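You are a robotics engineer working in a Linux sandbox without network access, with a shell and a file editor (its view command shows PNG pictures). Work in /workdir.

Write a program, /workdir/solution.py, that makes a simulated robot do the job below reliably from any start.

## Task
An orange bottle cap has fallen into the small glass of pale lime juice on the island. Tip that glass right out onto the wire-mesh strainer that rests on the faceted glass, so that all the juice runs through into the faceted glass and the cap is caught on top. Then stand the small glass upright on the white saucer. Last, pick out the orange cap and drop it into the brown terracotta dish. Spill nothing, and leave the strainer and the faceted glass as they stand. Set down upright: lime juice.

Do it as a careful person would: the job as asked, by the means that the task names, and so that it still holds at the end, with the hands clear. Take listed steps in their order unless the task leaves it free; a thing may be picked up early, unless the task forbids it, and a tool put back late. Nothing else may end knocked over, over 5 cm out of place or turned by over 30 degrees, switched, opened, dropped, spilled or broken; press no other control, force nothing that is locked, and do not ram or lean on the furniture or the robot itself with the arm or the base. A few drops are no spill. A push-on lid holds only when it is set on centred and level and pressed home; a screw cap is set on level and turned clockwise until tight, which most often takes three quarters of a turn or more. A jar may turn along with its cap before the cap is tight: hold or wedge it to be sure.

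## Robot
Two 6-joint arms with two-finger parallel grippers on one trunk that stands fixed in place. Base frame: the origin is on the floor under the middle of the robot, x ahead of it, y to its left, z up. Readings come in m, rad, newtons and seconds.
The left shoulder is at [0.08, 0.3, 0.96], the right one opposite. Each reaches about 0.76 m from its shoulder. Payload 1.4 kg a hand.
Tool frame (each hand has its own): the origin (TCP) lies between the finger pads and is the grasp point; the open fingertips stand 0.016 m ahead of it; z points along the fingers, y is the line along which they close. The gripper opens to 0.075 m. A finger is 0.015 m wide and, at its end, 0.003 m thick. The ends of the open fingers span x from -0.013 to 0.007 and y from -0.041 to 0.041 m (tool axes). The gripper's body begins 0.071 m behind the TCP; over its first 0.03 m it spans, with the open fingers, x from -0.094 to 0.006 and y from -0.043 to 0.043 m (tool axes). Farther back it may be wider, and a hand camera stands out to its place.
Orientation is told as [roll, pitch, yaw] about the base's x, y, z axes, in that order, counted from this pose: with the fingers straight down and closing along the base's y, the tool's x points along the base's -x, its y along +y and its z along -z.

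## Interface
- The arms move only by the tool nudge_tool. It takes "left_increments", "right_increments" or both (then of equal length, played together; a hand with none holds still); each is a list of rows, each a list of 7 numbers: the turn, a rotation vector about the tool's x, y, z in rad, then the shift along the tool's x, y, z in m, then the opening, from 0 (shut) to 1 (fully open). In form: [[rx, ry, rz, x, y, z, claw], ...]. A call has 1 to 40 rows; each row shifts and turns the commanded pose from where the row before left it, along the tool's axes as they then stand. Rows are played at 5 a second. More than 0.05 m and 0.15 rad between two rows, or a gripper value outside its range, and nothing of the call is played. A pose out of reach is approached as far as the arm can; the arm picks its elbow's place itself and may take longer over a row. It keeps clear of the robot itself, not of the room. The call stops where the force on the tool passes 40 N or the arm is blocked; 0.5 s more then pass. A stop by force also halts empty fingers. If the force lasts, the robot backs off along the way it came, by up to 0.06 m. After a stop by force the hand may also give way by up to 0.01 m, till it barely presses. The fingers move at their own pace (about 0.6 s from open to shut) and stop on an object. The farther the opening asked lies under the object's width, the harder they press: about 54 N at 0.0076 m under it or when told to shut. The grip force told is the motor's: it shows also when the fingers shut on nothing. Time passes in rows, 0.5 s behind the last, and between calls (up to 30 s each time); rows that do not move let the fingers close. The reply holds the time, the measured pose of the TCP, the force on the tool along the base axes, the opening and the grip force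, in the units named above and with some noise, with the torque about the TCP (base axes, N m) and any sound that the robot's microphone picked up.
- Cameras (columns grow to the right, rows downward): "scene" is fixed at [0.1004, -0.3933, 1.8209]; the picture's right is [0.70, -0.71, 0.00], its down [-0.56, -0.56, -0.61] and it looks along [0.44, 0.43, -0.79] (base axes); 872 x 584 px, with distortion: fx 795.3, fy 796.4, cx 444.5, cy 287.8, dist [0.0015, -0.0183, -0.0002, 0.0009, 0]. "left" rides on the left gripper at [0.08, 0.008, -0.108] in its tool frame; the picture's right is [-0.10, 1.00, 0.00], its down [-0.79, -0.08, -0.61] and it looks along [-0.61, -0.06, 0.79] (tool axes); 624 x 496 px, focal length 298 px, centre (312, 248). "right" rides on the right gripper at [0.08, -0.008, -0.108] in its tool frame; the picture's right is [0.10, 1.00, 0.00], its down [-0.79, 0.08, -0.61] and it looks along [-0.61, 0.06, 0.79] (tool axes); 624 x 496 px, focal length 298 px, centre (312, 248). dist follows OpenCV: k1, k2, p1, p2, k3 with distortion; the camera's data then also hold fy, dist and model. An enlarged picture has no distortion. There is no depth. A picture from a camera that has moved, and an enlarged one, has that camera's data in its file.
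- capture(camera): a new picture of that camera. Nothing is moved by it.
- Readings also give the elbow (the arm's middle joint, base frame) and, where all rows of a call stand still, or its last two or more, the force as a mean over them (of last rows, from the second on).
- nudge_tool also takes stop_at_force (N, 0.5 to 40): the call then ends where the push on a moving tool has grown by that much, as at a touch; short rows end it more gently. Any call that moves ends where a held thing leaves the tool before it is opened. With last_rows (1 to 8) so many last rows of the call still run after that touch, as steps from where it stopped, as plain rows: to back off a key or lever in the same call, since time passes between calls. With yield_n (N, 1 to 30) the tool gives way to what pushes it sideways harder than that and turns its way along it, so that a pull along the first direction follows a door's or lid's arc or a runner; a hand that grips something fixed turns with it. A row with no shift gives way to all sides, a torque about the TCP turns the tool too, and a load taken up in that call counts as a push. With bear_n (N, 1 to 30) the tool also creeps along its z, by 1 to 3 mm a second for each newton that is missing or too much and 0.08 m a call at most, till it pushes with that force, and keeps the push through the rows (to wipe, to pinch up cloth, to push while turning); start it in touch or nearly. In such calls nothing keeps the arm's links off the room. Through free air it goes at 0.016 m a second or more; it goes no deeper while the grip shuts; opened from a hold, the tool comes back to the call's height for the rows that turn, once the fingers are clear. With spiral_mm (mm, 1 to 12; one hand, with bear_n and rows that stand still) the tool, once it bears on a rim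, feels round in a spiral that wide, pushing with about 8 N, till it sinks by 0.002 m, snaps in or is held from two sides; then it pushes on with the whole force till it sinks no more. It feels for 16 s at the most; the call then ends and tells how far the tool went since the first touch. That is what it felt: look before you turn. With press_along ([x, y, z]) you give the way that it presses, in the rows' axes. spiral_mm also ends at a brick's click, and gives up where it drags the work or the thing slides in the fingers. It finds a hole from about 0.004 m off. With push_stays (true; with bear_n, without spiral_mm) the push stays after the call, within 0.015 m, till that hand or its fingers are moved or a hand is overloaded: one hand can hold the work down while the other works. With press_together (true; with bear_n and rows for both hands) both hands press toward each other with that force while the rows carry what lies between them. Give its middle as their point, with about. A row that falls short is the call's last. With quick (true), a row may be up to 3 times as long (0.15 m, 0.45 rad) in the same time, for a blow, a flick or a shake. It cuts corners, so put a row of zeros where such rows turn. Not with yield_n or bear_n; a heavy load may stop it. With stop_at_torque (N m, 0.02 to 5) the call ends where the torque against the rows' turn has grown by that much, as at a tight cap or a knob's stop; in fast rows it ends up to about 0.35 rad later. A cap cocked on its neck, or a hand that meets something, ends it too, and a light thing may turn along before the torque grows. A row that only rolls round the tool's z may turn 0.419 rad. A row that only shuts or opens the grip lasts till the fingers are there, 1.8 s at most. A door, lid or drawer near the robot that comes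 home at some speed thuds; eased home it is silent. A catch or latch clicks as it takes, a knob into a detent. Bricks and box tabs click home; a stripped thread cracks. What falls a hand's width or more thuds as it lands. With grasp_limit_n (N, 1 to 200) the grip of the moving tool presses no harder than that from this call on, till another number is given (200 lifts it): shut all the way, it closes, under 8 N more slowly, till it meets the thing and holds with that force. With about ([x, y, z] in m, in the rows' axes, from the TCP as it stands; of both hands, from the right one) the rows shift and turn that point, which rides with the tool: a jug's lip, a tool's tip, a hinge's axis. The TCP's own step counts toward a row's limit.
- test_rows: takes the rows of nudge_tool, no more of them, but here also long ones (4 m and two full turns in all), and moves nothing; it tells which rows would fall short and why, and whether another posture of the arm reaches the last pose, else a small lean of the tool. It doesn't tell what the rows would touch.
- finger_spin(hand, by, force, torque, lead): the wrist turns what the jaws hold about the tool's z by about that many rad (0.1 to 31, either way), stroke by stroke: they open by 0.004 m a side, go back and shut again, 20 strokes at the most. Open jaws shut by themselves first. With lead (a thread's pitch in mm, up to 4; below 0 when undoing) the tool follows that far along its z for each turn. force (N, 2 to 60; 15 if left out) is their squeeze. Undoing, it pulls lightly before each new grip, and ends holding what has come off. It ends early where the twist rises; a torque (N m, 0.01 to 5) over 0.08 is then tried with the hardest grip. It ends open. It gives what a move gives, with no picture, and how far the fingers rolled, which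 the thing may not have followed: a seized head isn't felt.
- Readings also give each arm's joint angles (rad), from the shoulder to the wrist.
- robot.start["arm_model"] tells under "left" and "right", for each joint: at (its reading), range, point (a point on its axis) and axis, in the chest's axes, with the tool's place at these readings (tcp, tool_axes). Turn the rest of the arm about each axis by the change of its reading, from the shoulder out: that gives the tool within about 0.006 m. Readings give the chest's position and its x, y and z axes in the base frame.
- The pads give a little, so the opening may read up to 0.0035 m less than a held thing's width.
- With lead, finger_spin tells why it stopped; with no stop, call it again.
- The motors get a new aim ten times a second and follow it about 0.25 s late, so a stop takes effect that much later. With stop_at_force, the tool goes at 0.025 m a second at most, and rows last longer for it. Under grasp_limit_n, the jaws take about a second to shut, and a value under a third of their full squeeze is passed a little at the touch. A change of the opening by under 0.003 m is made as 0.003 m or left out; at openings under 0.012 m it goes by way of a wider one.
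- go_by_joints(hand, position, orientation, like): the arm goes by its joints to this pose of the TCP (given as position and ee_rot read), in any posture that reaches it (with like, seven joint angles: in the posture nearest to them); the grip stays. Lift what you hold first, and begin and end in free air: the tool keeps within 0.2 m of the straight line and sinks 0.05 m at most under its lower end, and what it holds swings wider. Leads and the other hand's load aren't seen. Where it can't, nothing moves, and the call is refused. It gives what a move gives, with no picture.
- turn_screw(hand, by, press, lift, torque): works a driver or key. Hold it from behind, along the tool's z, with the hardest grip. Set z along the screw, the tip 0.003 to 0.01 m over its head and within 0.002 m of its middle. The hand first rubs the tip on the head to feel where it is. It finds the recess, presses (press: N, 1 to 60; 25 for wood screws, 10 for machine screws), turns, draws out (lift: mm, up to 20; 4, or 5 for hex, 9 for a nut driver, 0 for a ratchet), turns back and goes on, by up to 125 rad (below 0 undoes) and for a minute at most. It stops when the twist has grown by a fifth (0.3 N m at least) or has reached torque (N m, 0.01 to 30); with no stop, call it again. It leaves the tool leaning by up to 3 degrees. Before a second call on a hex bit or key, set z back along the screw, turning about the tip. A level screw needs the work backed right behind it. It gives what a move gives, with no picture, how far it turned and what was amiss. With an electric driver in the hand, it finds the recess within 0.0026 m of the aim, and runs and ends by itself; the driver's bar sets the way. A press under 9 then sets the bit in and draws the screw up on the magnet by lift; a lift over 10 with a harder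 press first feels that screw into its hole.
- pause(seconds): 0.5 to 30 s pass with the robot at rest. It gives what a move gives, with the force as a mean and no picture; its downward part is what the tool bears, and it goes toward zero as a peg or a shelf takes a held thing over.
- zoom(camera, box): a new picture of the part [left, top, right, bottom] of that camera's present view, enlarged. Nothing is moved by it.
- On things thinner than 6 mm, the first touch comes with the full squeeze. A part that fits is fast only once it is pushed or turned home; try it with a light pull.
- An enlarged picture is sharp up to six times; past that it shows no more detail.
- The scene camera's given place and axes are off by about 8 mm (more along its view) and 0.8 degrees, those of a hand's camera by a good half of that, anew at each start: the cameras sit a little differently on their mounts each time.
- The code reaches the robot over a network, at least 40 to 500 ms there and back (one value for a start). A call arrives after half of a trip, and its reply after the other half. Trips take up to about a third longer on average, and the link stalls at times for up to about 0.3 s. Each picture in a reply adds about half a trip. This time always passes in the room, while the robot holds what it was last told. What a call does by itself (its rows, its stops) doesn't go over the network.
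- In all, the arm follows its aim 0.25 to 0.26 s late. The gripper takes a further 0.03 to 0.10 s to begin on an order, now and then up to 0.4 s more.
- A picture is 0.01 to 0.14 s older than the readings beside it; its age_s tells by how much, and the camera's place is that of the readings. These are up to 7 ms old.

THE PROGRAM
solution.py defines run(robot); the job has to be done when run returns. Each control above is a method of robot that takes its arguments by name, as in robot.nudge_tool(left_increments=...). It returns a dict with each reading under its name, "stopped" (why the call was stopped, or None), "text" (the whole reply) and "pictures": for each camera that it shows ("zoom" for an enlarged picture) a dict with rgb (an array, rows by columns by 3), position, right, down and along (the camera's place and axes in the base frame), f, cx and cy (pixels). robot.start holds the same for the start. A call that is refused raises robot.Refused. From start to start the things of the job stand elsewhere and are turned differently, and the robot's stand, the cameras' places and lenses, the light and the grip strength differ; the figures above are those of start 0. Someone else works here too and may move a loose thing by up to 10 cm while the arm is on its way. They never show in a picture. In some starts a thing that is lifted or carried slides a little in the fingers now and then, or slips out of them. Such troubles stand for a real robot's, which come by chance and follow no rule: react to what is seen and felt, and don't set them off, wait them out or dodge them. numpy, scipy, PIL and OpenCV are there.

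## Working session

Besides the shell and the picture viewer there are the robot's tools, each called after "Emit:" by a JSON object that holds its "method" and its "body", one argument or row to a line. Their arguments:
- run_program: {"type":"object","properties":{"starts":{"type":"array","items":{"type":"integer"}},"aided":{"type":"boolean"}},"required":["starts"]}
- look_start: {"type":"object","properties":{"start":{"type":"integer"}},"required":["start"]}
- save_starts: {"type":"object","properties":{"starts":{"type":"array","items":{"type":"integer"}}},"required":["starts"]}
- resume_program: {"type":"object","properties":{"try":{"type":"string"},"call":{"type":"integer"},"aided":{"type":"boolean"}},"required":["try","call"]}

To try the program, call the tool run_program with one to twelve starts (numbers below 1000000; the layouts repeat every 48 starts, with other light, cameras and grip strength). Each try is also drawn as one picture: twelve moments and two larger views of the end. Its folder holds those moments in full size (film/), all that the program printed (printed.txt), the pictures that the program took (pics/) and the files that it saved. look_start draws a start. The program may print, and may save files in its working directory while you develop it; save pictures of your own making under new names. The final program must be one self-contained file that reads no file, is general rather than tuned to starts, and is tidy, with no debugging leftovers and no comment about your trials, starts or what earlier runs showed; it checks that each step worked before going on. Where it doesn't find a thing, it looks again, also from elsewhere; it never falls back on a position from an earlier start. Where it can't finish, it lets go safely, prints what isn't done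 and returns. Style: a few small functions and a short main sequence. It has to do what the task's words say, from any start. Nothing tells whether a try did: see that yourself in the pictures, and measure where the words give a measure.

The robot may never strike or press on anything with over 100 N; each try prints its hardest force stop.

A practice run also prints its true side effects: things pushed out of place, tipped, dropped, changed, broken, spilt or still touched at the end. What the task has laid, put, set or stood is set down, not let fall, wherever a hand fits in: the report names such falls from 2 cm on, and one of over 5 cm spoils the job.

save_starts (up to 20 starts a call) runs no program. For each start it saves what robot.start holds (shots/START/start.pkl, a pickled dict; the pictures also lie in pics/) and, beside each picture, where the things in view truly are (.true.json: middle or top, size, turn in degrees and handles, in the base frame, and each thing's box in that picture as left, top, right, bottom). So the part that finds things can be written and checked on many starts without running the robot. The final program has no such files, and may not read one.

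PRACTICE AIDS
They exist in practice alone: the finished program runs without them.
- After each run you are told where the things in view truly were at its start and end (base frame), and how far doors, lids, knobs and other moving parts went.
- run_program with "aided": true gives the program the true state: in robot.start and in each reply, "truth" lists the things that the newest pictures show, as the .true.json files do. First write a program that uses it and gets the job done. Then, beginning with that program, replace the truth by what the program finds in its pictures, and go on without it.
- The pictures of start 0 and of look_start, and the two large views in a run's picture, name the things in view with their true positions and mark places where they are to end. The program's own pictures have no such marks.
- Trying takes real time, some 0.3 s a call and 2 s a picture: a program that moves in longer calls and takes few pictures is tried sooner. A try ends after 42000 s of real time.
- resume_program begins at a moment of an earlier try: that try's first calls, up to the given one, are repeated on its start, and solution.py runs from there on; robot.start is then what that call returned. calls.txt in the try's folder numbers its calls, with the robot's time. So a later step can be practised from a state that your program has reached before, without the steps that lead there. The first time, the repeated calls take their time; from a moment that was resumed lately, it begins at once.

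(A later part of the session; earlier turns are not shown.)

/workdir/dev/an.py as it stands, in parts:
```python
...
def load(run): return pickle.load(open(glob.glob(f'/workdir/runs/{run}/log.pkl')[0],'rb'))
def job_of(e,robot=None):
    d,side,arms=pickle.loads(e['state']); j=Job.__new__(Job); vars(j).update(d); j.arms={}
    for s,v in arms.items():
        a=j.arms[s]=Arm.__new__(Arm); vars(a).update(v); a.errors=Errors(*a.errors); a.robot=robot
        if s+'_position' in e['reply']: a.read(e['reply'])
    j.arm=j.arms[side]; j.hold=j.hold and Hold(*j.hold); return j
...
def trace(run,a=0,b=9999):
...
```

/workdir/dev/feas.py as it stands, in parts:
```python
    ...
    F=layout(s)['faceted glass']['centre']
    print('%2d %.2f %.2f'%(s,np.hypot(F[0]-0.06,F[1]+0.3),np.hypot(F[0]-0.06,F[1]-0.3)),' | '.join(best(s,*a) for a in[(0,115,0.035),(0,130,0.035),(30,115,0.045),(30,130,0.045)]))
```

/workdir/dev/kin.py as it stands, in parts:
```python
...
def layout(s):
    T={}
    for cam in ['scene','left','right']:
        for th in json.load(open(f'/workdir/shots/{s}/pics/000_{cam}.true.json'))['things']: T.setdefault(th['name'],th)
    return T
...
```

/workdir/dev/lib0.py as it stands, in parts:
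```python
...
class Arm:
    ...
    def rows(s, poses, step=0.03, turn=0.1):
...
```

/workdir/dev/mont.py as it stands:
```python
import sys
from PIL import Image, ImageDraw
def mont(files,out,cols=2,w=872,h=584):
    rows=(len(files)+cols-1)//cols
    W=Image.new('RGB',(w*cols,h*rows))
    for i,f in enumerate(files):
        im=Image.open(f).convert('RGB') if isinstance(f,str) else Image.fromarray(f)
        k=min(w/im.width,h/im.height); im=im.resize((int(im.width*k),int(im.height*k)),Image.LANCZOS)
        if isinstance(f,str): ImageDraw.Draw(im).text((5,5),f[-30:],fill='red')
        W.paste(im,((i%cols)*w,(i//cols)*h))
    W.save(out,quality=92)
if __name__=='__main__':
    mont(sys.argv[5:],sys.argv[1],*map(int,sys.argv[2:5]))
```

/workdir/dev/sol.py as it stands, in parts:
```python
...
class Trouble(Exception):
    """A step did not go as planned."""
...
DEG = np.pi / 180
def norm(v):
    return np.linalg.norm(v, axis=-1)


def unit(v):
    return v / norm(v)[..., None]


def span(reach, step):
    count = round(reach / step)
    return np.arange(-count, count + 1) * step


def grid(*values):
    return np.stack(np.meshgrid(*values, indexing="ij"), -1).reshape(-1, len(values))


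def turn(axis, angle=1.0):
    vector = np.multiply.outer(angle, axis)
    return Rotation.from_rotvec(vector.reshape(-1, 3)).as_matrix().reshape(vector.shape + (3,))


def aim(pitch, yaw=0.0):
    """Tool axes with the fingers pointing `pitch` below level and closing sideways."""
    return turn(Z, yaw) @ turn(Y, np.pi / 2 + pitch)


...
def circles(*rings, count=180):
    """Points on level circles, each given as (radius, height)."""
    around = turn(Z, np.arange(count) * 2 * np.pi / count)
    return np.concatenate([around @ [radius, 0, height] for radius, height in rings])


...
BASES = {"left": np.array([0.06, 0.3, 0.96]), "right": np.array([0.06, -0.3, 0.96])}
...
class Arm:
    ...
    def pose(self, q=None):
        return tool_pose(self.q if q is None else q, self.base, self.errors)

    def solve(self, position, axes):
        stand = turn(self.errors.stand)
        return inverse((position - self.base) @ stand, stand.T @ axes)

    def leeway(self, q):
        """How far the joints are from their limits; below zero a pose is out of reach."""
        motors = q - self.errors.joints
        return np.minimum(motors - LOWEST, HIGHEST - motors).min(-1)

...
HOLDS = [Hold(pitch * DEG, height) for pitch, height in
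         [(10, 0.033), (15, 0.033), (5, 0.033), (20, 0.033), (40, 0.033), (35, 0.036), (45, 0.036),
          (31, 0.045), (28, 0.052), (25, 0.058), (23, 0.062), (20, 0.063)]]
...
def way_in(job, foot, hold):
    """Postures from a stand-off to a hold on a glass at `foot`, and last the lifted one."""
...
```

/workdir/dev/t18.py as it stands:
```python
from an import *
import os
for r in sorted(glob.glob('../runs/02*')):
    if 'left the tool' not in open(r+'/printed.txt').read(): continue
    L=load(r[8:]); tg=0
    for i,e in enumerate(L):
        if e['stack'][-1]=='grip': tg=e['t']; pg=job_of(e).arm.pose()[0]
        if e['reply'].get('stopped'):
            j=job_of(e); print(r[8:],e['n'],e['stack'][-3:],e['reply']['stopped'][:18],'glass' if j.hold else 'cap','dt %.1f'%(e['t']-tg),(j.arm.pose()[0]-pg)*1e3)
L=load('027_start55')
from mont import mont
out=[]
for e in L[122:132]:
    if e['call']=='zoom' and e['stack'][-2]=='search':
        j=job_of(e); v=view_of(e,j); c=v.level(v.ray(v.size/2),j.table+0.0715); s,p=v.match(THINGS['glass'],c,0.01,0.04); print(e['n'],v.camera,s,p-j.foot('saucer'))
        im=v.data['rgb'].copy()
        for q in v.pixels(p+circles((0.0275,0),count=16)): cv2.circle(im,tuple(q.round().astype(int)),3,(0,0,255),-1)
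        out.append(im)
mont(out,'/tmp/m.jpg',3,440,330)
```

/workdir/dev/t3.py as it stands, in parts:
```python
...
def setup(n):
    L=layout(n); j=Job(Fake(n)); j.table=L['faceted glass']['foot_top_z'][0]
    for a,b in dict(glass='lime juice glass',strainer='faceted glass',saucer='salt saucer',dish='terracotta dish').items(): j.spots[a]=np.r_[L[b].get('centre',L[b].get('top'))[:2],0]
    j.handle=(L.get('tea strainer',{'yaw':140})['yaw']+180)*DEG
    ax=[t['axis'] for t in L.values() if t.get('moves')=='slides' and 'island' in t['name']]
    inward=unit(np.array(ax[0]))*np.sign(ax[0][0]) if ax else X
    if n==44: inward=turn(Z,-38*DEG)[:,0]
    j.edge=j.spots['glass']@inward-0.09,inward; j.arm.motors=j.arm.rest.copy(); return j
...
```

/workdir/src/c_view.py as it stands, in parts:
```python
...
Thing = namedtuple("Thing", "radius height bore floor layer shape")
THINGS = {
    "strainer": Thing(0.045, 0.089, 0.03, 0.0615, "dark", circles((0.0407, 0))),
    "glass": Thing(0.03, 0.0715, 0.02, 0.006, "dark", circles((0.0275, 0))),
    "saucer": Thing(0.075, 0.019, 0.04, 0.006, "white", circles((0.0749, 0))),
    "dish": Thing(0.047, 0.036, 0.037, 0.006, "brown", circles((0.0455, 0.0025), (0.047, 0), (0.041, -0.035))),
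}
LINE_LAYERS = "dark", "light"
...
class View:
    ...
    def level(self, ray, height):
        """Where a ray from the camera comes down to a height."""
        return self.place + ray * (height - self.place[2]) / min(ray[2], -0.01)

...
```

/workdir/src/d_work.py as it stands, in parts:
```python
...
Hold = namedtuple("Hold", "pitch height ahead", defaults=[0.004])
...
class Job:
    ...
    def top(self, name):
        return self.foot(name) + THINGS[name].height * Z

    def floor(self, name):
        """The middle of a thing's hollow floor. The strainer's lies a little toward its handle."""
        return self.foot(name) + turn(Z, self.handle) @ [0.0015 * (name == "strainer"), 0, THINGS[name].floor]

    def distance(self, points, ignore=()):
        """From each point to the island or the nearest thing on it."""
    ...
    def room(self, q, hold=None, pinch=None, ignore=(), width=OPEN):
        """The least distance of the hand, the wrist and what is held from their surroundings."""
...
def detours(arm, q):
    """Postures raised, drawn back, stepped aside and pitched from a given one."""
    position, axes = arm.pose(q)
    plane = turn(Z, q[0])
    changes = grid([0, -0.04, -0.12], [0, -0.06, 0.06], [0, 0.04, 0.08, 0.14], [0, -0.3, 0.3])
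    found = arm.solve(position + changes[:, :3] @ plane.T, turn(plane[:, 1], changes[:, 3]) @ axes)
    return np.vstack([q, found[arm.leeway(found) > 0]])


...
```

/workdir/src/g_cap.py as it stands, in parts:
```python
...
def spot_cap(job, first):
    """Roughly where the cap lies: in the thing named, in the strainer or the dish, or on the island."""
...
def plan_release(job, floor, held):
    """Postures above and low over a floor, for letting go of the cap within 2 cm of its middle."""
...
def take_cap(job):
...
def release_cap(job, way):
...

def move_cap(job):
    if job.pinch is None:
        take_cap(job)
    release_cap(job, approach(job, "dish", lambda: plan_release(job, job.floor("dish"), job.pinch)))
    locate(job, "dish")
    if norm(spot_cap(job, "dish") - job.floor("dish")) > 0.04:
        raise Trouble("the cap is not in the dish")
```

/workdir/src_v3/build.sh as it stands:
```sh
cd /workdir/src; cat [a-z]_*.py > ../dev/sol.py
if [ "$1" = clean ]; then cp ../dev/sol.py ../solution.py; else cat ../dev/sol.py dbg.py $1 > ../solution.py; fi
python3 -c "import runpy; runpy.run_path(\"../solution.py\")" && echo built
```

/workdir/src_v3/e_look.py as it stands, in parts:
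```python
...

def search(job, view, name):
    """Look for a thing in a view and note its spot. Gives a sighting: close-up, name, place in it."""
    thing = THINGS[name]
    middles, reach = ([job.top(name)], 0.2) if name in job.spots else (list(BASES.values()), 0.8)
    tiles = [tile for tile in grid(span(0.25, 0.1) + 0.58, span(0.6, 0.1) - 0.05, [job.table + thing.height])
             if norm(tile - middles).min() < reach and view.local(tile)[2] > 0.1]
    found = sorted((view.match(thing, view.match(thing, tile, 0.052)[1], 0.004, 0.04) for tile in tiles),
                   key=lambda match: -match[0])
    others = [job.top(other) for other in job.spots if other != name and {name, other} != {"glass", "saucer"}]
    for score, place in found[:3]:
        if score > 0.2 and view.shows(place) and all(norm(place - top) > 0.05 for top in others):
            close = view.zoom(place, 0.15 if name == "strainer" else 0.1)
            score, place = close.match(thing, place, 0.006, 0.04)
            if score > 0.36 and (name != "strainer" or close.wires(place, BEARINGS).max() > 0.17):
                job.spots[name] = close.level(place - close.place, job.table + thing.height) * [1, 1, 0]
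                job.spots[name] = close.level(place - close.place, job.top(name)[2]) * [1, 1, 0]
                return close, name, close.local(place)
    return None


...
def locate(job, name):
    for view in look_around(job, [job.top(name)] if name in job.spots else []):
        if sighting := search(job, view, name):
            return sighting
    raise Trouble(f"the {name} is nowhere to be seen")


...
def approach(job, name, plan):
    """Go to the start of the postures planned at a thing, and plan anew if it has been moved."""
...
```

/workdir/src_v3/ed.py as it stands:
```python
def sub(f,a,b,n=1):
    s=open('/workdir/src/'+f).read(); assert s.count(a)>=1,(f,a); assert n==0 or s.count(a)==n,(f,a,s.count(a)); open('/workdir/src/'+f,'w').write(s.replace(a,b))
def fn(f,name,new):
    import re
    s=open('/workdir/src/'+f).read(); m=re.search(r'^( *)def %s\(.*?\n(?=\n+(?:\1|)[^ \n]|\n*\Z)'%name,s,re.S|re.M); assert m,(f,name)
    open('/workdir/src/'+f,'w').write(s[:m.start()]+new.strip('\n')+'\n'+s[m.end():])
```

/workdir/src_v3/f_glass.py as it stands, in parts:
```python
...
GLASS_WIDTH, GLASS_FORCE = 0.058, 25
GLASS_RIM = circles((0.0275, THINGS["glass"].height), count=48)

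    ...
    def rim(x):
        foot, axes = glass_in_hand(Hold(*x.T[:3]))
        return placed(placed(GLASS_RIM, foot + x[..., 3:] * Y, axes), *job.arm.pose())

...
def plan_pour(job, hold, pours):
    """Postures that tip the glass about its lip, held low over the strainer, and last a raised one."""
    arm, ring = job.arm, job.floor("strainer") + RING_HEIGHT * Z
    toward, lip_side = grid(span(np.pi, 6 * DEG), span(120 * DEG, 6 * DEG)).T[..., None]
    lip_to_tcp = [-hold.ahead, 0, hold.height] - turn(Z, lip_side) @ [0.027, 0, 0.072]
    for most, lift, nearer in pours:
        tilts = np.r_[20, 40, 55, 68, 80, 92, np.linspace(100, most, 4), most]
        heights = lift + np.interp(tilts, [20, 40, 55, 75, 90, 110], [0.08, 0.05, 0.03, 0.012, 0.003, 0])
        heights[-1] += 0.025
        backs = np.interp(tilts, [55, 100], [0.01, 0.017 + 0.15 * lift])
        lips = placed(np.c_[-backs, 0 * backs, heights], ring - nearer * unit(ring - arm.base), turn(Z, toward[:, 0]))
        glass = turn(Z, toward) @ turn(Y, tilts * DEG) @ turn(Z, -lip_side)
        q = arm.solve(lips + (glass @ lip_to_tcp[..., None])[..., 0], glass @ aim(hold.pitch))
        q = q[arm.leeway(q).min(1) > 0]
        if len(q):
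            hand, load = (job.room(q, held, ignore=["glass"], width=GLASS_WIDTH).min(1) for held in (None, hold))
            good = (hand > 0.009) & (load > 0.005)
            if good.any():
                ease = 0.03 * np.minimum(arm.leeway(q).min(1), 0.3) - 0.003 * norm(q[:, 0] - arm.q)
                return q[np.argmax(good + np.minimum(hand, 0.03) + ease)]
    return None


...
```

```bash
cd /workdir/src && python3 - <<'E'
from ed import *
sub('f_glass.py','GLASS_RIM = circles((0.0275, THINGS["glass"].height), count=48)','GLASS_RIM = circles((0.027, 0.0725), count=48)')
sub('f_glass.py','turn(Z, lip_side) @ [0.027, 0, 0.072]','turn(Z, lip_side) @ GLASS_RIM[0]')
sub('d_work.py','[0, 0.04, 0.08, 0.14], [0, -0.3, 0.3]','[0, 0.012, 0.04, 0.08, 0.14], [0, -0.3, 0.3]')
sub('c_view.py','''    "glass": Thing(0.03, 0.0715, 0.02, 0.006, "dark", circles((0.0275, 0))),
    "saucer": Thing(0.075, 0.019, 0.04, 0.006, "white", circles((0.0749, 0))),
''','''    "saucer": Thing(0.075, 0.019, 0.04, 0.006, "white", circles((0.0749, 0))),
    "glass": Thing(0.03, 0.0715, 0.02, 0.006, "dark", circles((0.0275, 0))),
''')
sub('e_look.py','''def search(job, view, name):''','''def lookalike(job, view, name, place):
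    """Whether an outline belongs to another thing. The saucer has a ring as wide as the glass's rim."""
    def taken(other):
        if (name, other) == ("glass", "saucer"):
            return norm(view.level(place - view.place, job.floor(other)[2]) - job.floor(other)) < 0.008
        return (name, other) != ("saucer", "glass") and norm(place - job.top(other)) < 0.05

    return any(taken(other) for other in job.spots if other != name)


def search(job, view, name):''')
sub('e_look.py','''    others = [job.top(other) for other in job.spots if other != name and {name, other} != {"glass", "saucer"}]
''','')
sub('e_look.py','all(norm(place - top) > 0.05 for top in others)','not lookalike(job, view, name, place)')
fn('g_cap.py','move_cap','''
def cap_in_dish(job):
    return norm(spot_cap(job, "dish") - job.floor("dish")) < 0.04


def move_cap(job):
    if job.pinch is None:
        if cap_in_dish(job):
            return
        take_cap(job)
    release_cap(job, approach(job, "dish", lambda: plan_release(job, job.floor("dish"), job.pinch)))
    locate(job, "dish")
    if not cap_in_dish(job):
        raise Trouble("the cap is not in the dish")
''')
E
sh build.sh; cd ../dev; cat dry.py | head -60; cat t3.py
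```

```text
built
# dry run of the motion logic with perfect arms and no pictures
from t3 import *
import sol,traceback
def one(n):
    j=setup(n); t=time.time(); log=[]
    def play(s,w,speed=1):
        if j.hold and speed==0.35 and len(w)==2: log.append('/'.join('%d'%((s.pose(q)[0][2]-j.table-j.hold.height)*1e3) for q in [s.q,*w]))
        s.motors=s.motors+w[-1]-s.q
    Arm.play=play; sol.calibrate=lambda j:setattr(j.arm,'motors',j.arm.rest.copy()); sol.cap_near=lambda *a:1
    k=[0]
    def gauge(j): k[0]+=1; return j.hold._replace(height=j.hold.height+0.01*(k[0]==1))
    sol.gauge_hold=gauge
    def grip(s,o,f=0): s.opening=o; s.width=o or (0.057 if f==GLASS_FORCE else 0.023)
    Arm.grip=grip
    try:
        strain_juice(j); log.append('poured')
        try: stand_on_saucer(j)
        except Trouble as e: log.append(str(e))
        for j.arm in j.arms.values():
            for side in (1,-1):
                g=j.floor('strainer'); q=viewpoint(j,[g],(0,0.4,1.1,0.7,0.4*side,-1.6*side),0.4); p,R=j.arm.pose(q); d=p+R@[0.08,0,-0.108]-g
                log.append('[%d %d° %d]'%(norm(d)*1e3,np.arcsin(unit(d)[2])/DEG,np.arccos(-unit(d)@R@[-.61,0,.79])/DEG))
    except Trouble as e: log.append('TROUBLE '+str(e))
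    return '%d '%n+' '.join(log)+' %.0fs'%(time.time()-t)
if __name__=='__main__':
    with Pool(2) as p: print(*p.map(one,[*map(int,sys.argv[1:])] or range(48)),sep="\n")
from sol import *
from kin import layout
import pickle,time,sys
from multiprocessing import Pool
np.set_printoptions(precision=2, suppress=True, linewidth=200)
class Fake:
    def __init__(s,n): s.start=pickle.load(open(f'../shots/{n}/start.pkl','rb'))
    def pause(s,**k): pass
def play(s,w,speed=1): s.motors=s.motors+w[-1]-s.q
Arm.play=play
def grip(s,o,f=0): s.width=o or 0.057
Arm.grip=grip
import sol,unittest.mock as M; sol.still_there=lambda *a:True; sol.View=M.MagicMock(); sol.locate=lambda *a:0
def setup(n):
    L=layout(n); j=Job(Fake(n)); j.table=L['faceted glass']['foot_top_z'][0]
    for a,b in dict(glass='lime juice glass',strainer='faceted glass',saucer='salt saucer',dish='terracotta dish').items(): j.spots[a]=np.r_[L[b].get('centre',L[b].get('top'))[:2],0]
    j.handle=(L.get('tea strainer',{'yaw':140})['yaw']+180)*DEG
    ax=[t['axis'] for t in L.values() if t.get('moves')=='slides' and 'island' in t['name']]
    inward=unit(np.array(ax[0]))*np.sign(ax[0][0]) if ax else X
    if n==44: inward=turn(Z,-38*DEG)[:,0]
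    j.edge=j.spots['glass']@inward-0.09,inward; j.arm.motors=j.arm.rest.copy(); return j
def one(n):
    j=setup(n); t=time.time(); o='%2d'%n; b=bearing(j.spots['strainer']-BASES['right'])
    for j.arm in list(j.arms.values())[::-1]:
        j.spots['glass']=setup(n).spots['glass']
        o+=' | %s pour %2d'%(j.arm.side[0],pour_rank(j)); j.spots['glass']=j.spots['saucer']
        for a in (90,45,0):
            p=plan_pinch(j,Cap(j.floor('strainer')+CAP_RADIUS*Z+turn(Z,b+1.2)@[0.005,0,0],turn(Z,b+a*DEG)[:,0])); o+=' %4.1f'%(p.margin*1e3)
        for d in (-0.008,0): o+=' u%4.1f'%(plan_pinch(j,Cap(j.floor('strainer')+0.0117*Z+unit((j.spots['strainer']-j.arm.base)*[1,1,0])*d,Z)).margin*1e3)
        w=plan_release(j,j.floor('dish'),p.held)
        if w: P,R=j.arm.pose(w[1]); d=(P+R@p.held-j.floor('dish'))*1e3; o+=' drop %2d,%2d'%(norm(d[:2]),d[2]-15)
        else: o+=' drop  --  '
    return o+' %.0fs'%(time.time()-t)
if __name__=='__main__':
    with Pool(2) as p: print(*p.map(one,[*map(int,sys.argv[1:])] or range(48)),sep="\n")
```

```bash
cd /workdir/dev; cat > t19.py <<'E'
from t3 import *
def plan_right(job, middle, heading):
    arm=job.arm
    pitches=[p for p in span(90*DEG,5*DEG) if p>=0 and any(way_in(job,(job.edge[0]+0.085)*job.edge[1]+(arm.base@np.cross(Z,job.edge[1])+s)*np.cross(Z,job.edge[1])+job.table*Z,Hold(p,0.04)) is not None for s in(0,-.1,.1))]
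    if not pitches: return -1,0,0
    pitch,roll=grid(pitches,span(90*DEG,5*DEG)).T
    G=aim(0,heading)@turn(Z,roll)
    q=arm.solve(middle+G@[-0.004,0,0.004],G@aim(pitch))
    m=np.minimum(job.room(q,ignore=['glass']),0.05*arm.leeway(q)); i=m.argmax()
    return m[i],pitch[i]/DEG,roll[i]/DEG
def one(n):
    j=setup(n); rng=np.random.default_rng(n); g=j.spots.pop('glass'); o=''; ok=0
    for k in range(100):
        p=g+(j.spots['saucer']-g)*rng.uniform(0,0.7)+[*rng.normal(size=2)*0.05,0]+(j.table+0.03)*Z
        if j.distance(p)>0.0299 and all(norm((p-s)[:2])>THINGS[k].radius+0.035 for k,s in j.spots.items()) and p@j.edge[1]>j.edge[0]+0.03: break
    for h in range(0,360,30):
        r=[]
        for j.arm in j.arms.values(): r.append(plan_right(j,p,h*DEG)[0])
        o+=' '+'.LRB'[(r[0]>0.002)+2*(r[1]>0.002)]
    return '%2d %.2f %.2f'%(n,*p[:2])+o
with Pool(2) as p: R=p.map(one,range(0,48,2)); print(*R,sep='\n'); print(sum(r.count(' .') for r in R)/12/len(R))
E
python3 t19.py
```

```text
 0 0.49 -0.27 . R R R R . . . R R R R
 2 0.53 -0.23 . . R R R . . . . R R R
 4 0.55 -0.21 . . R R R . . . . R R R
 6 0.53 -0.23 . . R R R . . . . R R R
 8 0.51 -0.32 . R R R R . . . R R R R
10 0.58 -0.26 . . R R R . . . . R R .
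12 0.54 -0.18 . . R R R . . . . R R R
14 0.52 -0.37 . R R R . . . . R R R .
16 0.50 -0.27 . R R R R . . . R R R R
18 0.53 -0.27 . . . R R . . . R R R R
20 0.61 -0.25 . . . . . . . . . R . .
22 0.43 -0.28 . R R R R . . . R R R R
24 0.60 -0.23 . . . R R . . . . R R .
26 0.62 -0.12 . . . . R . . . . R . .
28 0.58 -0.10 . . . . R . . . . R R .
30 0.54 -0.28 . . R R R . . . R R R .
32 0.60 -0.22 . . . R R . . . . R R .
34 0.56 -0.22 . . R R R . . . . R R .
36 0.45 -0.31 . R R R R . . . R R R R
38 0.63 -0.23 . . . R R . . . . R . .
40 0.55 -0.21 . . R R R . . . . R R R
42 0.58 -0.19 . . . R R . . . . R R .
44 0.45 -0.34 . R R R R . . . R R R R
46 0.63 -0.30 . . . R R . . . R R . .
0.545138888888889
```

Emit:
{"method": "run_program", "body": {
  "starts": [55,57,58,59,60,62,63,66,68,71],
  "aided": true
}}

```text
start 55: the program ran to its end; ended at 385 s after 183 calls; force stops 0; side effects: lime glass tipped; liqueur/cap on the floor; spilled 37 ml or g; something was spilt; picture: runs/028_start55/film.png
truly, at the start (base frame, m): lime juice glass middle [0.556, -0.275, 0.948], turned -88.0 degrees; faceted glass middle [0.571, -0.023, 0.957], turned -132.0 degrees; salt saucer top [0.683, -0.237, 0.918], turned 99.0 degrees; bottle cap middle [0.556, -0.275, 0.93], turned -88.0 degrees; terracotta dish middle [0.618, 0.17, 0.932], turned -73.0 degrees; saucer middle [0.683, -0.237, 0.922], turned 99.0 degrees; tea strainer middle [0.618, -0.034, 1.003], turned 168.0 degrees; top left island unit drawer middle [0.701, 0.51, 0.775], slid to 0.0 (shut 0.0, open 0.475); right middle island unit door middle [0.523, -0.22, 0.504], turned to 0.0 degrees (shut 0.0, open 108.0)
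truly, at the end (base frame, m): lime juice glass middle [0.501, -0.282, 0.942], turned -64.0 degrees; faceted glass middle [0.571, -0.023, 0.957], turned -132.0 degrees; salt saucer top [0.683, -0.237, 0.918], turned 99.0 degrees; terracotta dish middle [0.618, 0.17, 0.932], turned -73.0 degrees
truly, parts that move: top left island unit drawer slides from 0 (shut) to 475 (open) mm: 0 at the start, 0 to 0 on the way, 0 at the end; right middle island unit door turns from 0 (shut) to 108 (open) degrees: 0 at the start, 0 to 0 on the way, 0 at the end
Trouble: stopped in row 7 (right hand): the held thing left the tool; the commanded pose is now the measured one.
Trouble: the glass is nowhere to be seen.
Trouble: the glass cannot be taken in a suitable hold.
Trouble: the glass cannot be taken in a suitable hold.
Trouble: the glass cannot be taken in a suitable hold.
Trouble: the glass cannot be taken in a suitable hold.
Trouble: the glass cannot be taken in a suitable hold.
Trouble: the glass cannot be taken in a suitable hold.
Not done: strain the juice; stand the glass on the saucer; put the cap in the dish.

start 57: the program ran to its end; ended at 453 s after 267 calls; force stops 0; side effects: none; picture: runs/028_start57/film.png
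truly, at the start (base frame, m): lime juice glass middle [0.532, -0.257, 0.947], turned -90.0 degrees; faceted glass middle [0.564, -0.164, 0.956], turned -82.0 degrees; salt saucer top [0.702, -0.33, 0.917], turned 92.0 degrees; bottle cap middle [0.531, -0.257, 0.929], turned -90.0 degrees; terracotta dish middle [0.633, 0.253, 0.931], turned 30.0 degrees; tea strainer middle [0.603, -0.134, 1.002], turned -143.0 degrees; saucer middle [0.702, -0.33, 0.921], turned 92.0 degrees; right middle island unit door middle [0.5, -0.201, 0.503], turned to 0.0 degrees (shut 0.0, open 108.0)
truly, at the end (base frame, m): lime juice glass middle [0.703, -0.329, 0.953], turned -106.0 degrees; faceted glass middle [0.564, -0.164, 0.956], turned -82.0 degrees; salt saucer top [0.702, -0.33, 0.917], turned 92.0 degrees; bottle cap middle [0.616, 0.259, 0.933], turned 157.0 degrees; terracotta dish middle [0.633, 0.253, 0.931], turned 30.0 degrees
truly, parts that move: right middle island unit door turns from 0 (shut) to 108 (open) degrees: 0 at the start, 0 to 0 on the way, 0 at the end
Trouble: there is no safe place to look from.
Trouble: the fingers missed the cap.

start 58: the program ran to its end; ended at 267 s after 148 calls; force stops 0; side effects: none; picture: runs/028_start58/film.png
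truly, at the start (base frame, m): lime juice glass middle [0.573, -0.271, 0.952], turned -88.0 degrees; faceted glass middle [0.529, -0.035, 0.961], turned -119.0 degrees; salt saucer top [0.745, -0.223, 0.922], turned 134.0 degrees; terracotta dish middle [0.642, 0.201, 0.936], turned 178.0 degrees; tea strainer middle [0.577, -0.035, 1.007], turned -179.0 degrees; saucer middle [0.745, -0.223, 0.926], turned 134.0 degrees; top left island unit drawer middle [0.71, 0.515, 0.779], slid to 0.0 (shut 0.0, open 0.475); right middle island unit door middle [0.54, -0.216, 0.508], turned to 0.0 degrees (shut 0.0, open 108.0)
truly, at the end (base frame, m): lime juice glass middle [0.747, -0.223, 0.958], turned -85.0 degrees; faceted glass middle [0.529, -0.035, 0.961], turned -119.0 degrees; salt saucer top [0.745, -0.223, 0.922], turned 134.0 degrees; bottle cap middle [0.628, 0.213, 0.938], turned -12.0 degrees; terracotta dish middle [0.642, 0.201, 0.936], turned 178.0 degrees
truly, parts that move: top left island unit drawer slides from 0 (shut) to 475 (open) mm: 0 at the start, 0 to 0 on the way, 0 at the end; right middle island unit door turns from 0 (shut) to 108 (open) degrees: 0 at the start, 0 to 0 on the way, 0 at the end

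start 59: the program ran to its end; ended at 262 s after 149 calls; force stops 0; side effects: none; picture: runs/028_start59/film.png
truly, at the start (base frame, m): lime juice glass middle [0.463, -0.283, 0.964], turned -90.0 degrees; faceted glass middle [0.554, -0.049, 0.973], turned 162.0 degrees; salt saucer top [0.624, -0.391, 0.934], turned 66.0 degrees; bottle cap middle [0.463, -0.283, 0.946], turned -90.0 degrees; terracotta dish middle [0.606, 0.182, 0.947], turned -78.0 degrees; saucer middle [0.624, -0.391, 0.938], turned 66.0 degrees; top left island unit drawer middle [0.625, 0.498, 0.79], slid to 0.0 (shut 0.0, open 0.475); right middle island unit door middle [0.432, -0.228, 0.52], turned to 0.0 degrees (shut 0.0, open 108.0); second left island unit drawer middle [0.625, 0.498, 0.646], slid to 0.0 (shut 0.0, open 0.475); tea strainer middle [0.563, -0.096, 1.019], turned 102.0 degrees
truly, at the end (base frame, m): lime juice glass middle [0.623, -0.392, 0.97], turned -112.0 degrees; faceted glass middle [0.554, -0.049, 0.973], turned 162.0 degrees; bottle cap middle [0.623, 0.171, 0.953], turned -172.0 degrees; terracotta dish middle [0.606, 0.182, 0.947], turned -78.0 degrees
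truly, parts that move: top left island unit drawer slides from 0 (shut) to 475 (open) mm: 0 at the start, 0 to 0 on the way, 0 at the end; right middle island unit door turns from 0 (shut) to 108 (open) degrees: 0 at the start, 0 to 0 on the way, 0 at the end; second left island unit drawer slides from 0 (shut) to 475 (open) mm: 0 at the start, 0 to 0 on the way, 0 at the end

start 60: the program ran to its end; ended at 384 s after 194 calls; force stops 0; side effects: none; picture: runs/028_start60/film.png
truly, at the start (base frame, m): lime juice glass middle [0.437, -0.125, 0.953], turned -96.0 degrees; faceted glass middle [0.447, 0.203, 0.962], turned 16.0 degrees; salt saucer top [0.626, -0.055, 0.923], turned -115.0 degrees; bottle cap middle [0.437, -0.125, 0.935], turned -96.0 degrees; terracotta dish middle [0.6, 0.169, 0.937], turned -67.0 degrees; tea strainer middle [0.412, 0.237, 1.008], turned -44.0 degrees; right island unit drawer middle [0.563, -0.521, 0.78], slid to 0.0 (shut 0.0, open 0.475)
truly, at the end (base frame, m): lime juice glass middle [0.624, -0.055, 0.959], turned -93.0 degrees; faceted glass middle [0.447, 0.203, 0.962], turned 16.0 degrees; bottle cap middle [0.586, 0.158, 0.939], turned -146.0 degrees; terracotta dish middle [0.6, 0.169, 0.937], turned -67.0 degrees; tea strainer middle [0.414, 0.234, 1.008], turned -44.0 degrees
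truly, parts that move: right island unit drawer slides from 0 (shut) to 475 (open) mm: 0 at the start, 0 to 0 on the way, 0 at the end; right middle island unit door turns from 0 (shut) to 108 (open) degrees: 0 at the start, 0 to 0 on the way, 0 at the end

start 62: the program ran to its end; ended at 268 s after 152 calls; force stops 0; side effects: none; picture: runs/028_start62/film.png
truly, at the start (base frame, m): lime juice glass middle [0.483, -0.259, 0.965], turned -88.0 degrees; faceted glass middle [0.459, -0.004, 0.974], turned -135.0 degrees; salt saucer top [0.627, -0.319, 0.935], turned 171.0 degrees; bottle cap middle [0.483, -0.259, 0.947], turned -88.0 degrees; terracotta dish middle [0.609, 0.098, 0.949], turned 135.0 degrees; saucer middle [0.627, -0.319, 0.939], turned 171.0 degrees; tea strainer middle [0.506, -0.017, 1.021], turned 165.0 degrees; right middle island unit door middle [0.449, -0.205, 0.522], turned to 0.0 degrees (shut 0.0, open 108.0)
truly, at the end (base frame, m): lime juice glass middle [0.626, -0.32, 0.971], turned -100.0 degrees; faceted glass middle [0.459, -0.004, 0.974], turned -135.0 degrees; bottle cap middle [0.611, 0.097, 0.951], turned 12.0 degrees; terracotta dish middle [0.609, 0.098, 0.949], turned 135.0 degrees
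truly, parts that move: right middle island unit door turns from 0 (shut) to 108 (open) degrees: 0 at the start, 0 to 0 on the way, 0 at the end

start 63: the program ran to its end; ended at 478 s after 231 calls; force stops 0; side effects: lime glass tipped; spilled 37 ml or g; lime glass was dropped, not set down; something was spilt; picture: runs/028_start63/film.png
truly, at the start (base frame, m): lime juice glass middle [0.568, -0.189, 0.946], turned -88.0 degrees; faceted glass middle [0.578, -0.011, 0.955], turned 137.0 degrees; salt saucer top [0.733, -0.274, 0.917], turned -103.0 degrees; terracotta dish middle [0.655, 0.181, 0.93], turned 16.0 degrees; tea strainer middle [0.568, -0.058, 1.002], turned 77.0 degrees; saucer middle [0.733, -0.274, 0.92], turned -103.0 degrees; left middle island unit door middle [0.526, 0.154, 0.503], turned to 0.0 degrees (shut 0.0, open 108.0); right middle island unit door middle [0.535, -0.134, 0.503], turned to 0.0 degrees (shut 0.0, open 108.0); top left island unit drawer middle [0.71, 0.597, 0.773], slid to 0.0 (shut 0.0, open 0.475)
truly, at the end (base frame, m): lime juice glass middle [0.525, -0.273, 0.939], turned 144.0 degrees; faceted glass middle [0.578, -0.011, 0.955], turned 137.0 degrees; salt saucer top [0.733, -0.274, 0.917], turned -103.0 degrees; terracotta dish middle [0.655, 0.181, 0.93], turned 16.0 degrees
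truly, parts that move: left middle island unit door turns from 0 (shut) to 108 (open) degrees: 0 at the start, 0 to 0 on the way, 0 at the end; right middle island unit door turns from 0 (shut) to 108 (open) degrees: 0 at the start, 0 to 0 on the way, 0 at the end; top left island unit drawer slides from 0 (shut) to 475 (open) mm: 0 at the start, 0 to 0 on the way, 0 at the end
Trouble: stopped in row 7 (right hand): the held thing left the tool; the commanded pose is now the measured one.
Trouble: the glass cannot be taken in a suitable hold.
Trouble: the glass cannot be taken in a suitable hold.
Trouble: the glass cannot be taken in a suitable hold.
Trouble: the cameras do not agree on where things stand.
Trouble: the glass cannot be taken in a suitable hold.
Trouble: the glass cannot be taken in a suitable hold.
Trouble: the glass cannot be taken in a suitable hold.
Not done: strain the juice; stand the glass on the saucer; put the cap in the dish.

start 66: the program ran to its end; ended at 302 s after 164 calls; force stops 0; side effects: none; picture: runs/028_start66/film.png
truly, at the start (base frame, m): lime juice glass middle [0.537, -0.298, 0.961], turned -84.0 degrees; faceted glass middle [0.484, -0.053, 0.97], turned 174.0 degrees; salt saucer top [0.697, -0.336, 0.932], turned -130.0 degrees; bottle cap middle [0.537, -0.298, 0.943], turned -84.0 degrees; terracotta dish middle [0.453, 0.208, 0.945], turned -81.0 degrees; tea strainer middle [0.503, -0.097, 1.017], turned 114.0 degrees; top left island unit drawer middle [0.626, 0.495, 0.788], slid to 0.0 (shut 0.0, open 0.475); saucer middle [0.697, -0.336, 0.935], turned -130.0 degrees; right middle island unit door middle [0.501, -0.245, 0.518], turned to 0.0 degrees (shut 0.0, open 108.0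); second left island unit drawer middle [0.626, 0.495, 0.643], slid to 0.0 (shut 0.0, open 0.475)
truly, at the end (base frame, m): lime juice glass middle [0.698, -0.336, 0.968], turned -104.0 degrees; faceted glass middle [0.484, -0.053, 0.97], turned 174.0 degrees; bottle cap middle [0.438, 0.201, 0.947], turned 41.0 degrees; terracotta dish middle [0.453, 0.208, 0.945], turned -81.0 degrees
truly, parts that move: top left island unit drawer slides from 0 (shut) to 475 (open) mm: 0 at the start, 0 to 0 on the way, 0 at the end; right middle island unit door turns from 0 (shut) to 108 (open) degrees: 0 at the start, 0 to 0 on the way, 0 at the end; second left island unit drawer slides from 0 (shut) to 475 (open) mm: 0 at the start, 0 to 0 on the way, 0 at the end; right island unit drawer slides from 0 (shut) to 475 (open) mm: 0 at the start, 0 to 0 on the way, 0 at the end
Trouble: stopped in row 7 (right hand): the held thing left the tool; the commanded pose is now the measured one.

start 68: the program ran to its end; ended at 305 s after 148 calls; force stops 0; side effects: none; picture: runs/028_start68/film.png
truly, at the start (base frame, m): lime juice glass middle [0.521, -0.304, 0.954], turned -92.0 degrees; faceted glass middle [0.578, -0.166, 0.963], turned -12.0 degrees; salt saucer top [0.682, -0.388, 0.924], turned 36.0 degrees; bottle cap middle [0.521, -0.304, 0.936], turned -92.0 degrees; terracotta dish middle [0.656, 0.04, 0.938], turned -84.0 degrees; tea strainer middle [0.563, -0.12, 1.009], turned -72.0 degrees; saucer middle [0.682, -0.388, 0.928], turned 36.0 degrees; right middle island unit door middle [0.491, -0.247, 0.51], turned to 0.0 degrees (shut 0.0, open 108.0)
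truly, at the end (base frame, m): lime juice glass middle [0.682, -0.386, 0.96], turned -100.0 degrees; faceted glass middle [0.578, -0.166, 0.963], turned -12.0 degrees; salt saucer top [0.682, -0.388, 0.924], turned 36.0 degrees; bottle cap middle [0.67, 0.049, 0.94], turned 24.0 degrees; terracotta dish middle [0.656, 0.04, 0.938], turned -84.0 degrees
truly, parts that move: right middle island unit door turns from 0 (shut) to 108 (open) degrees: 0 at the start, 0 to 0 on the way, 0 at the end

start 71: the program ran to its end; ended at 960 s after 577 calls; force stops 0; side effects: none; picture: runs/028_start71/film.png
truly, at the start (base frame, m): lime juice glass middle [0.566, -0.098, 0.957], turned -91.0 degrees; faceted glass middle [0.544, 0.212, 0.966], turned -4.0 degrees; salt saucer top [0.749, -0.053, 0.927], turned -18.0 degrees; bottle cap middle [0.566, -0.098, 0.939], turned -91.0 degrees; terracotta dish middle [0.665, 0.208, 0.94], turned 92.0 degrees; tea strainer middle [0.527, 0.256, 1.012], turned -72.0 degrees; right island unit drawer middle [0.725, -0.482, 0.784], slid to 0.0 (shut 0.0, open 0.475); left middle island unit door middle [0.543, 0.246, 0.513], turned to 0.0 degrees (shut 0.0, open 108.0); saucer middle [0.749, -0.053, 0.931], turned -18.0 degrees
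truly, at the end (base frame, m): lime juice glass middle [0.561, 0.107, 0.957], turned 169.0 degrees; faceted glass middle [0.544, 0.213, 0.966], turned -3.0 degrees; salt saucer top [0.749, -0.053, 0.927], turned -18.0 degrees; bottle cap middle [0.544, 0.219, 0.994], turned -4.0 degrees; terracotta dish middle [0.665, 0.208, 0.94], turned 92.0 degrees; tea strainer middle [0.534, 0.262, 1.012], turned -74.0 degrees
truly, parts that move: right island unit drawer slides from 0 (shut) to 475 (open) mm: 0 at the start, 0 to 0 on the way, 0 at the end; left middle island unit door turns from 0 (shut) to 108 (open) degrees: 0 at the start, 0 to 0 on the way, 0 at the end; right middle island unit door turns from 0 (shut) to 108 (open) degrees: 0 at the start, 0 to 0 on the way, 0 at the end
Trouble: the glass is out of reach.
Trouble: the fingers slid up the glass.
Trouble: the glass cannot be taken in a suitable hold.
Trouble: the glass cannot be taken in a suitable hold.
Trouble: the glass cannot be taken in a suitable hold.
Trouble: the glass cannot be taken in a suitable hold.
Trouble: the fingers slid up the glass.
Trouble: the glass cannot be taken in a suitable hold.
Not done: stand the glass on the saucer; put the cap in the dish.
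```

```bash
cd /workdir/dev; for s in 55 63; do echo == $s; python3 an.py 028_start$s 36 60 | grep -A7 "take_g/grip" | cut -c1-80; done; sed -i 's#runs/02\*#runs/028*#; /^L=load(.027/,$d' t18.py; python3 t18.py; python3 - <<'E'
from an import *
for s in (55,63,66):
    L=load('028_start%d'%s)
    for i,e in enumerate(L):
        if e['reply'].get('stopped'):
            print(s,e['n'],[l for l in e['reply']['text'].split('\n') if not l.startswith(('left','chest','right_j','right_e','right_p'))])
            j=job_of(L[i-1]); R=j.arm.pose()[1]; rows=np.array(e['kw']['right_increments']); print((rows[:10,3:6]@R.T*1e3).round().astype(int).tolist())
            if s==66: trace('028_start66',e['n']-2,e['n']+1)
E
```

```text
== 55
38 86s take_g/grip w58.8 G [ -15 -251   36] tilt 0 cap [ -16 -251   18] 1
39 88s take_g/play w58.8 G [ -29 -252   57] tilt 3 err [ 0  1 -3] 0 cap [ -29 -2
40 89s settle/play w58.8 G [ -23 -252   72] tilt 1 err [-1  0 -3] 1 cap [ -21 -2
41 93s travel/play w13.9 G [ -70 -259   30] tilt 92 err [-62 -43 -96] 85 cap [-4
42 95s attemp/recove w0.0 G [ -70 -259   30] tilt 92 err [-62 -42 -96] 85 cap [-
43 96s recove/grip w12.0 G [ -70 -259   30] tilt 92 cap [ -797 -1133  -904] 90
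44 98s recove/play w12.0 G [ -70 -259   30] tilt 92 cap [ -908 -1422  -904] 90
45 101s recove/grip w74.9 G [ -70 -259   30] tilt 92 cap [ -976 -1598  -904] 90
== 63
38 82s take_g/grip w58.3 G [  -8 -178   36] tilt 0
39 84s take_g/play w59.0 G [ -16 -183   37] tilt 2 err [ -2  -1 -31] 1
40 86s settle/play w57.4 G [ -14 -186   39] tilt 1 err [  0  -3 -32] 0
41 87s settle/play w57.4 G [ -15 -186   40] tilt 1 err [ -1  -3 -31] 0
42 94s travel/play w56.4 G [ -24 -228   37] tilt 1 err [ -5   0 -44] 0
43 95s settle/play w56.4 G [ -24 -228   37] tilt 1 err [ -6  -1 -43] 0
44 96s settle/play w56.4 G [ -24 -228   37] tilt 1 err [ -7  -1 -43] 0
45 97s settle/play w56.4 G [ -22 -227   37] tilt 0 err [ -6   0 -42] -1
028_start55 41 ['approach', 'travel', 'play'] stopped in row 7 ( glass dt 7.3 [ 6.2 35.8 89.3]
028_start63 65 ['approach', 'travel', 'play'] stopped in row 7 ( glass dt 6.2 [ -6.5  37.5 101. ]
028_start66 83 ['fetch_glass', 'take_glass', 'play'] stopped in row 7 ( glass dt 3.9 [-5.9  4.  45.6]Traceback (most recent call last):
  File "<stdin>", line 6, in <module>
KeyError: 'text'
```

```bash
cd /workdir/dev; python3 an.py 028_start63 46 66 | grep -v "w74" | cut -c1-75; python3 an.py 028_start66 81 85 | cut -c1-75;  grep -v "adjust\|search\|still\|spot_cap" ../runs/028_start63/dbg.txt | cut -c1-80 | head -12; echo; grep -v "adjust\|search\|still\|spot_cap\|recover" ../runs/028_start71/dbg.txt | cut -c1-70 | tr '\n' ';' | sed 's/ [0-9]*s\]/]/g; s/ None//g'
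```

```text
46 100s follow/play w56.2 G [  -1 -225   40] tilt 19 err [-15  -1 -40] 10
47 101s lower/play w56.2 G [  -2 -225   41] tilt 19 err [-17   0 -41] 10
62 127s take_g/grip w58.8 G [ -14 -228   36] tilt 0
63 129s take_g/play w58.8 G [ -27 -230   61] tilt 2 err [ 0 -1  0] 0
64 130s settle/play w58.8 G [ -22 -229   72] tilt 1 err [0 0 0] 0
65 133s travel/play w35.3 G [ -53 -262   29] tilt 92 err [ -32  -72 -108] 9
66 135s attemp/recove w0.0 G [ -53 -262   29] tilt 92 err [ -32  -71 -108] 
81 169s follow/play w74.6 G [  46 -246   36] tilt 0 cap [-2  3 78] 90
82 171s take_g/grip w58.1 G [  46 -247   36] tilt 0 cap [-2  3 78] 90
83 175s take_g/play w4.1 G [  35 -260   36] tilt 0 err [-10 -16 -46] -1 cap
84 176s attemp/recove w0.0 G [  35 -260   36] tilt 0 err [-10 -16 -46] -1 c
85 178s recove/grip w12.1 G [  35 -260   36] tilt 0 cap [-2  3 78] 90
[26 58s] calibrate ('right', '[  7.5  -1.3  14.7 -22.5  27.2 -33.9  -1.3  -3.1  
[28 67s] pour_rank 10
[28 67s] pour_rank 0
[28 67s] pour_rank 0
[41 87s] take_glass (40, 0.0574)
[53 111s] set_down None
[53 111s] put_aside None
[64 130s] take_glass (10, 0.0588)
[65 133s] REPLY stopped in row 7 (right hand): the held thing left the tool; the
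[65 133s] strain_juice TROUBLE stopped in row 7 (right hand): the held thing lef
[72 146s] recover None
[79 155s] pour_rank 10

[25] calibrate ('right', '[  -1.6    9.3   12.6 -114.3  -12.2   15;[28] pour_rank 0;[28] pour_rank 6;[55] calibrate ('left', '[  2.4  31.3 -72.  125.1  -9.8  21.4 -13;[55] pour_rank 0;[69] take_glass (10, 0.0576);[78] gauge_hold 7 35 9 (was 10 33) fit [-3.  8.] 41 true [-2. 10.;[86] gauge_hold 7 34 10 (was 7 35) fit [-4.  9.] 39 true [-2. 11.;[103] strain_juice;[114] set_down;[114] put_aside;[128] take_glass (10, 0.0587);[138] set_down;[138] put_aside;[147] take_glass TROUBLE the glass is out of reach;[147] stand_on_saucer TROUBLE the glass is out of reach;[176] set_down;[176] take_glass TROUBLE the fingers slid up the glass;[176] stand_on_saucer TROUBLE the fingers slid up the glass;[198] take_glass (40, 0.0559);[210] set_down;[210] put_aside;[224] take_glass (10, 0.0575);[235] set_down;[235] put_aside;[247] take_glass (10, 0.0575);[247] stand_on_saucer TROUBLE the glass cannot be taken in a suit;[261] set_down;[261] put_aside;[275] take_glass (10, 0.058);[285] set_down;[285] put_aside;[297] take_glass (10, 0.0578);[308] set_down;[308] put_aside;[322] take_glass (10, 0.0583);[322] stand_on_saucer TROUBLE the glass cannot be taken in a suit;[334] set_down;[334] put_aside;[346] take_glass (10, 0.0588);[357] set_down;[357] put_aside;[369] take_glass (10, 0.0576);[379] set_down;[379] put_aside;[390] take_glass (10, 0.0575);[390] stand_on_saucer TROUBLE the glass cannot be taken in a suit;[402] set_down;[402] put_aside;[413] take_glass (10, 0.0575);[424] set_down;[424] put_aside;[437] take_glass (10, 0.0575);[450] set_down;[450] put_aside;[461] take_glass (10, 0.058);[461] stand_on_saucer TROUBLE the glass cannot be taken in a suit;[475] set_down;[475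] put_aside;[496] set_down;[496] take_glass TROUBLE the fingers slid up the glass;[496] stand_on_saucer TROUBLE the fingers slid up the glass;[517] take_glass (10, 0.0583);[529] set_down;[529] put_aside;[543] take_glass (10, 0.0585);[552] set_down;[552] put_aside;[566] take_glass (10, 0.058);[566] stand_on_saucer TROUBLE the glass cannot be taken in a suit;[577] set_down;
```

```bash
cd /workdir/dev; python3 - <<'E'
from an import *
L=load('028_start71'); j=job_of(L[116]); print({k:v.round(3).tolist() for k,v in j.spots.items()},j.table); j0=job_of(L[26]); print({k:v.round(3).tolist() for k,v in j0.spots.items()},j0.table)
for jj in (j,j0):
  for jj.arm in jj.arms.values():
    f=jj.floor('saucer'); print(jj.arm.side,jj.arm.errors.joints*1e3,[next((s for s in range(0,80,3) if way_in(jj,f-s/1e3*unit(f-jj.arm.base),h) is not None),-1) for h in HOLDS[6:]+[Hold(18*DEG,0.065),Hold(20*DEG,0.063,0.008),Hold(23*DEG,0.063,0.008)]])
from kin import layout
D=[]
for n in range(48):
    T=layout(n); s=np.array(T['salt saucer']['top']); D.append((round(float(min(norm((s-b)[:2]) for b in BASES.values())),3),n))
print(sorted(D)[-8:])
E
```

```text
{'strainer': [0.53, 0.216, 0.0], 'saucer': [0.735, -0.048, 0.0], 'dish': [0.652, 0.212, 0.0], 'glass': [0.555, -0.089, 0.0]} 0.9306952441514068
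{'strainer': [0.569, 0.216, 0.0], 'saucer': [0.772, -0.047, 0.0], 'glass': [0.59, -0.093, 0.0], 'dish': [0.69, 0.214, 0.0]} 0.9129918403108147
left [  2.4  31.3 -72.  125.1  -9.8  21.4] [-1, -1, 75, 63, 57, 48, -1, 42, 54]
right [  -1.6    9.3   12.6 -114.3  -12.2   15.9] [-1, 48, 36, 27, 21, 15, -1, 15, 18]
left [0. 0. 0. 0. 0. 0.] [-1, -1, -1, -1, -1, 75, 69, 72, -1]
right [  -1.6    9.3   12.6 -114.3  -12.2   15.9] [-1, 75, 66, 57, 51, 39, 63, 36, 45]
[(0.653, 43), (0.654, 29), (0.66, 1), (0.662, 6), (0.666, 26), (0.671, 39), (0.689, 10), (0.723, 46)]
```

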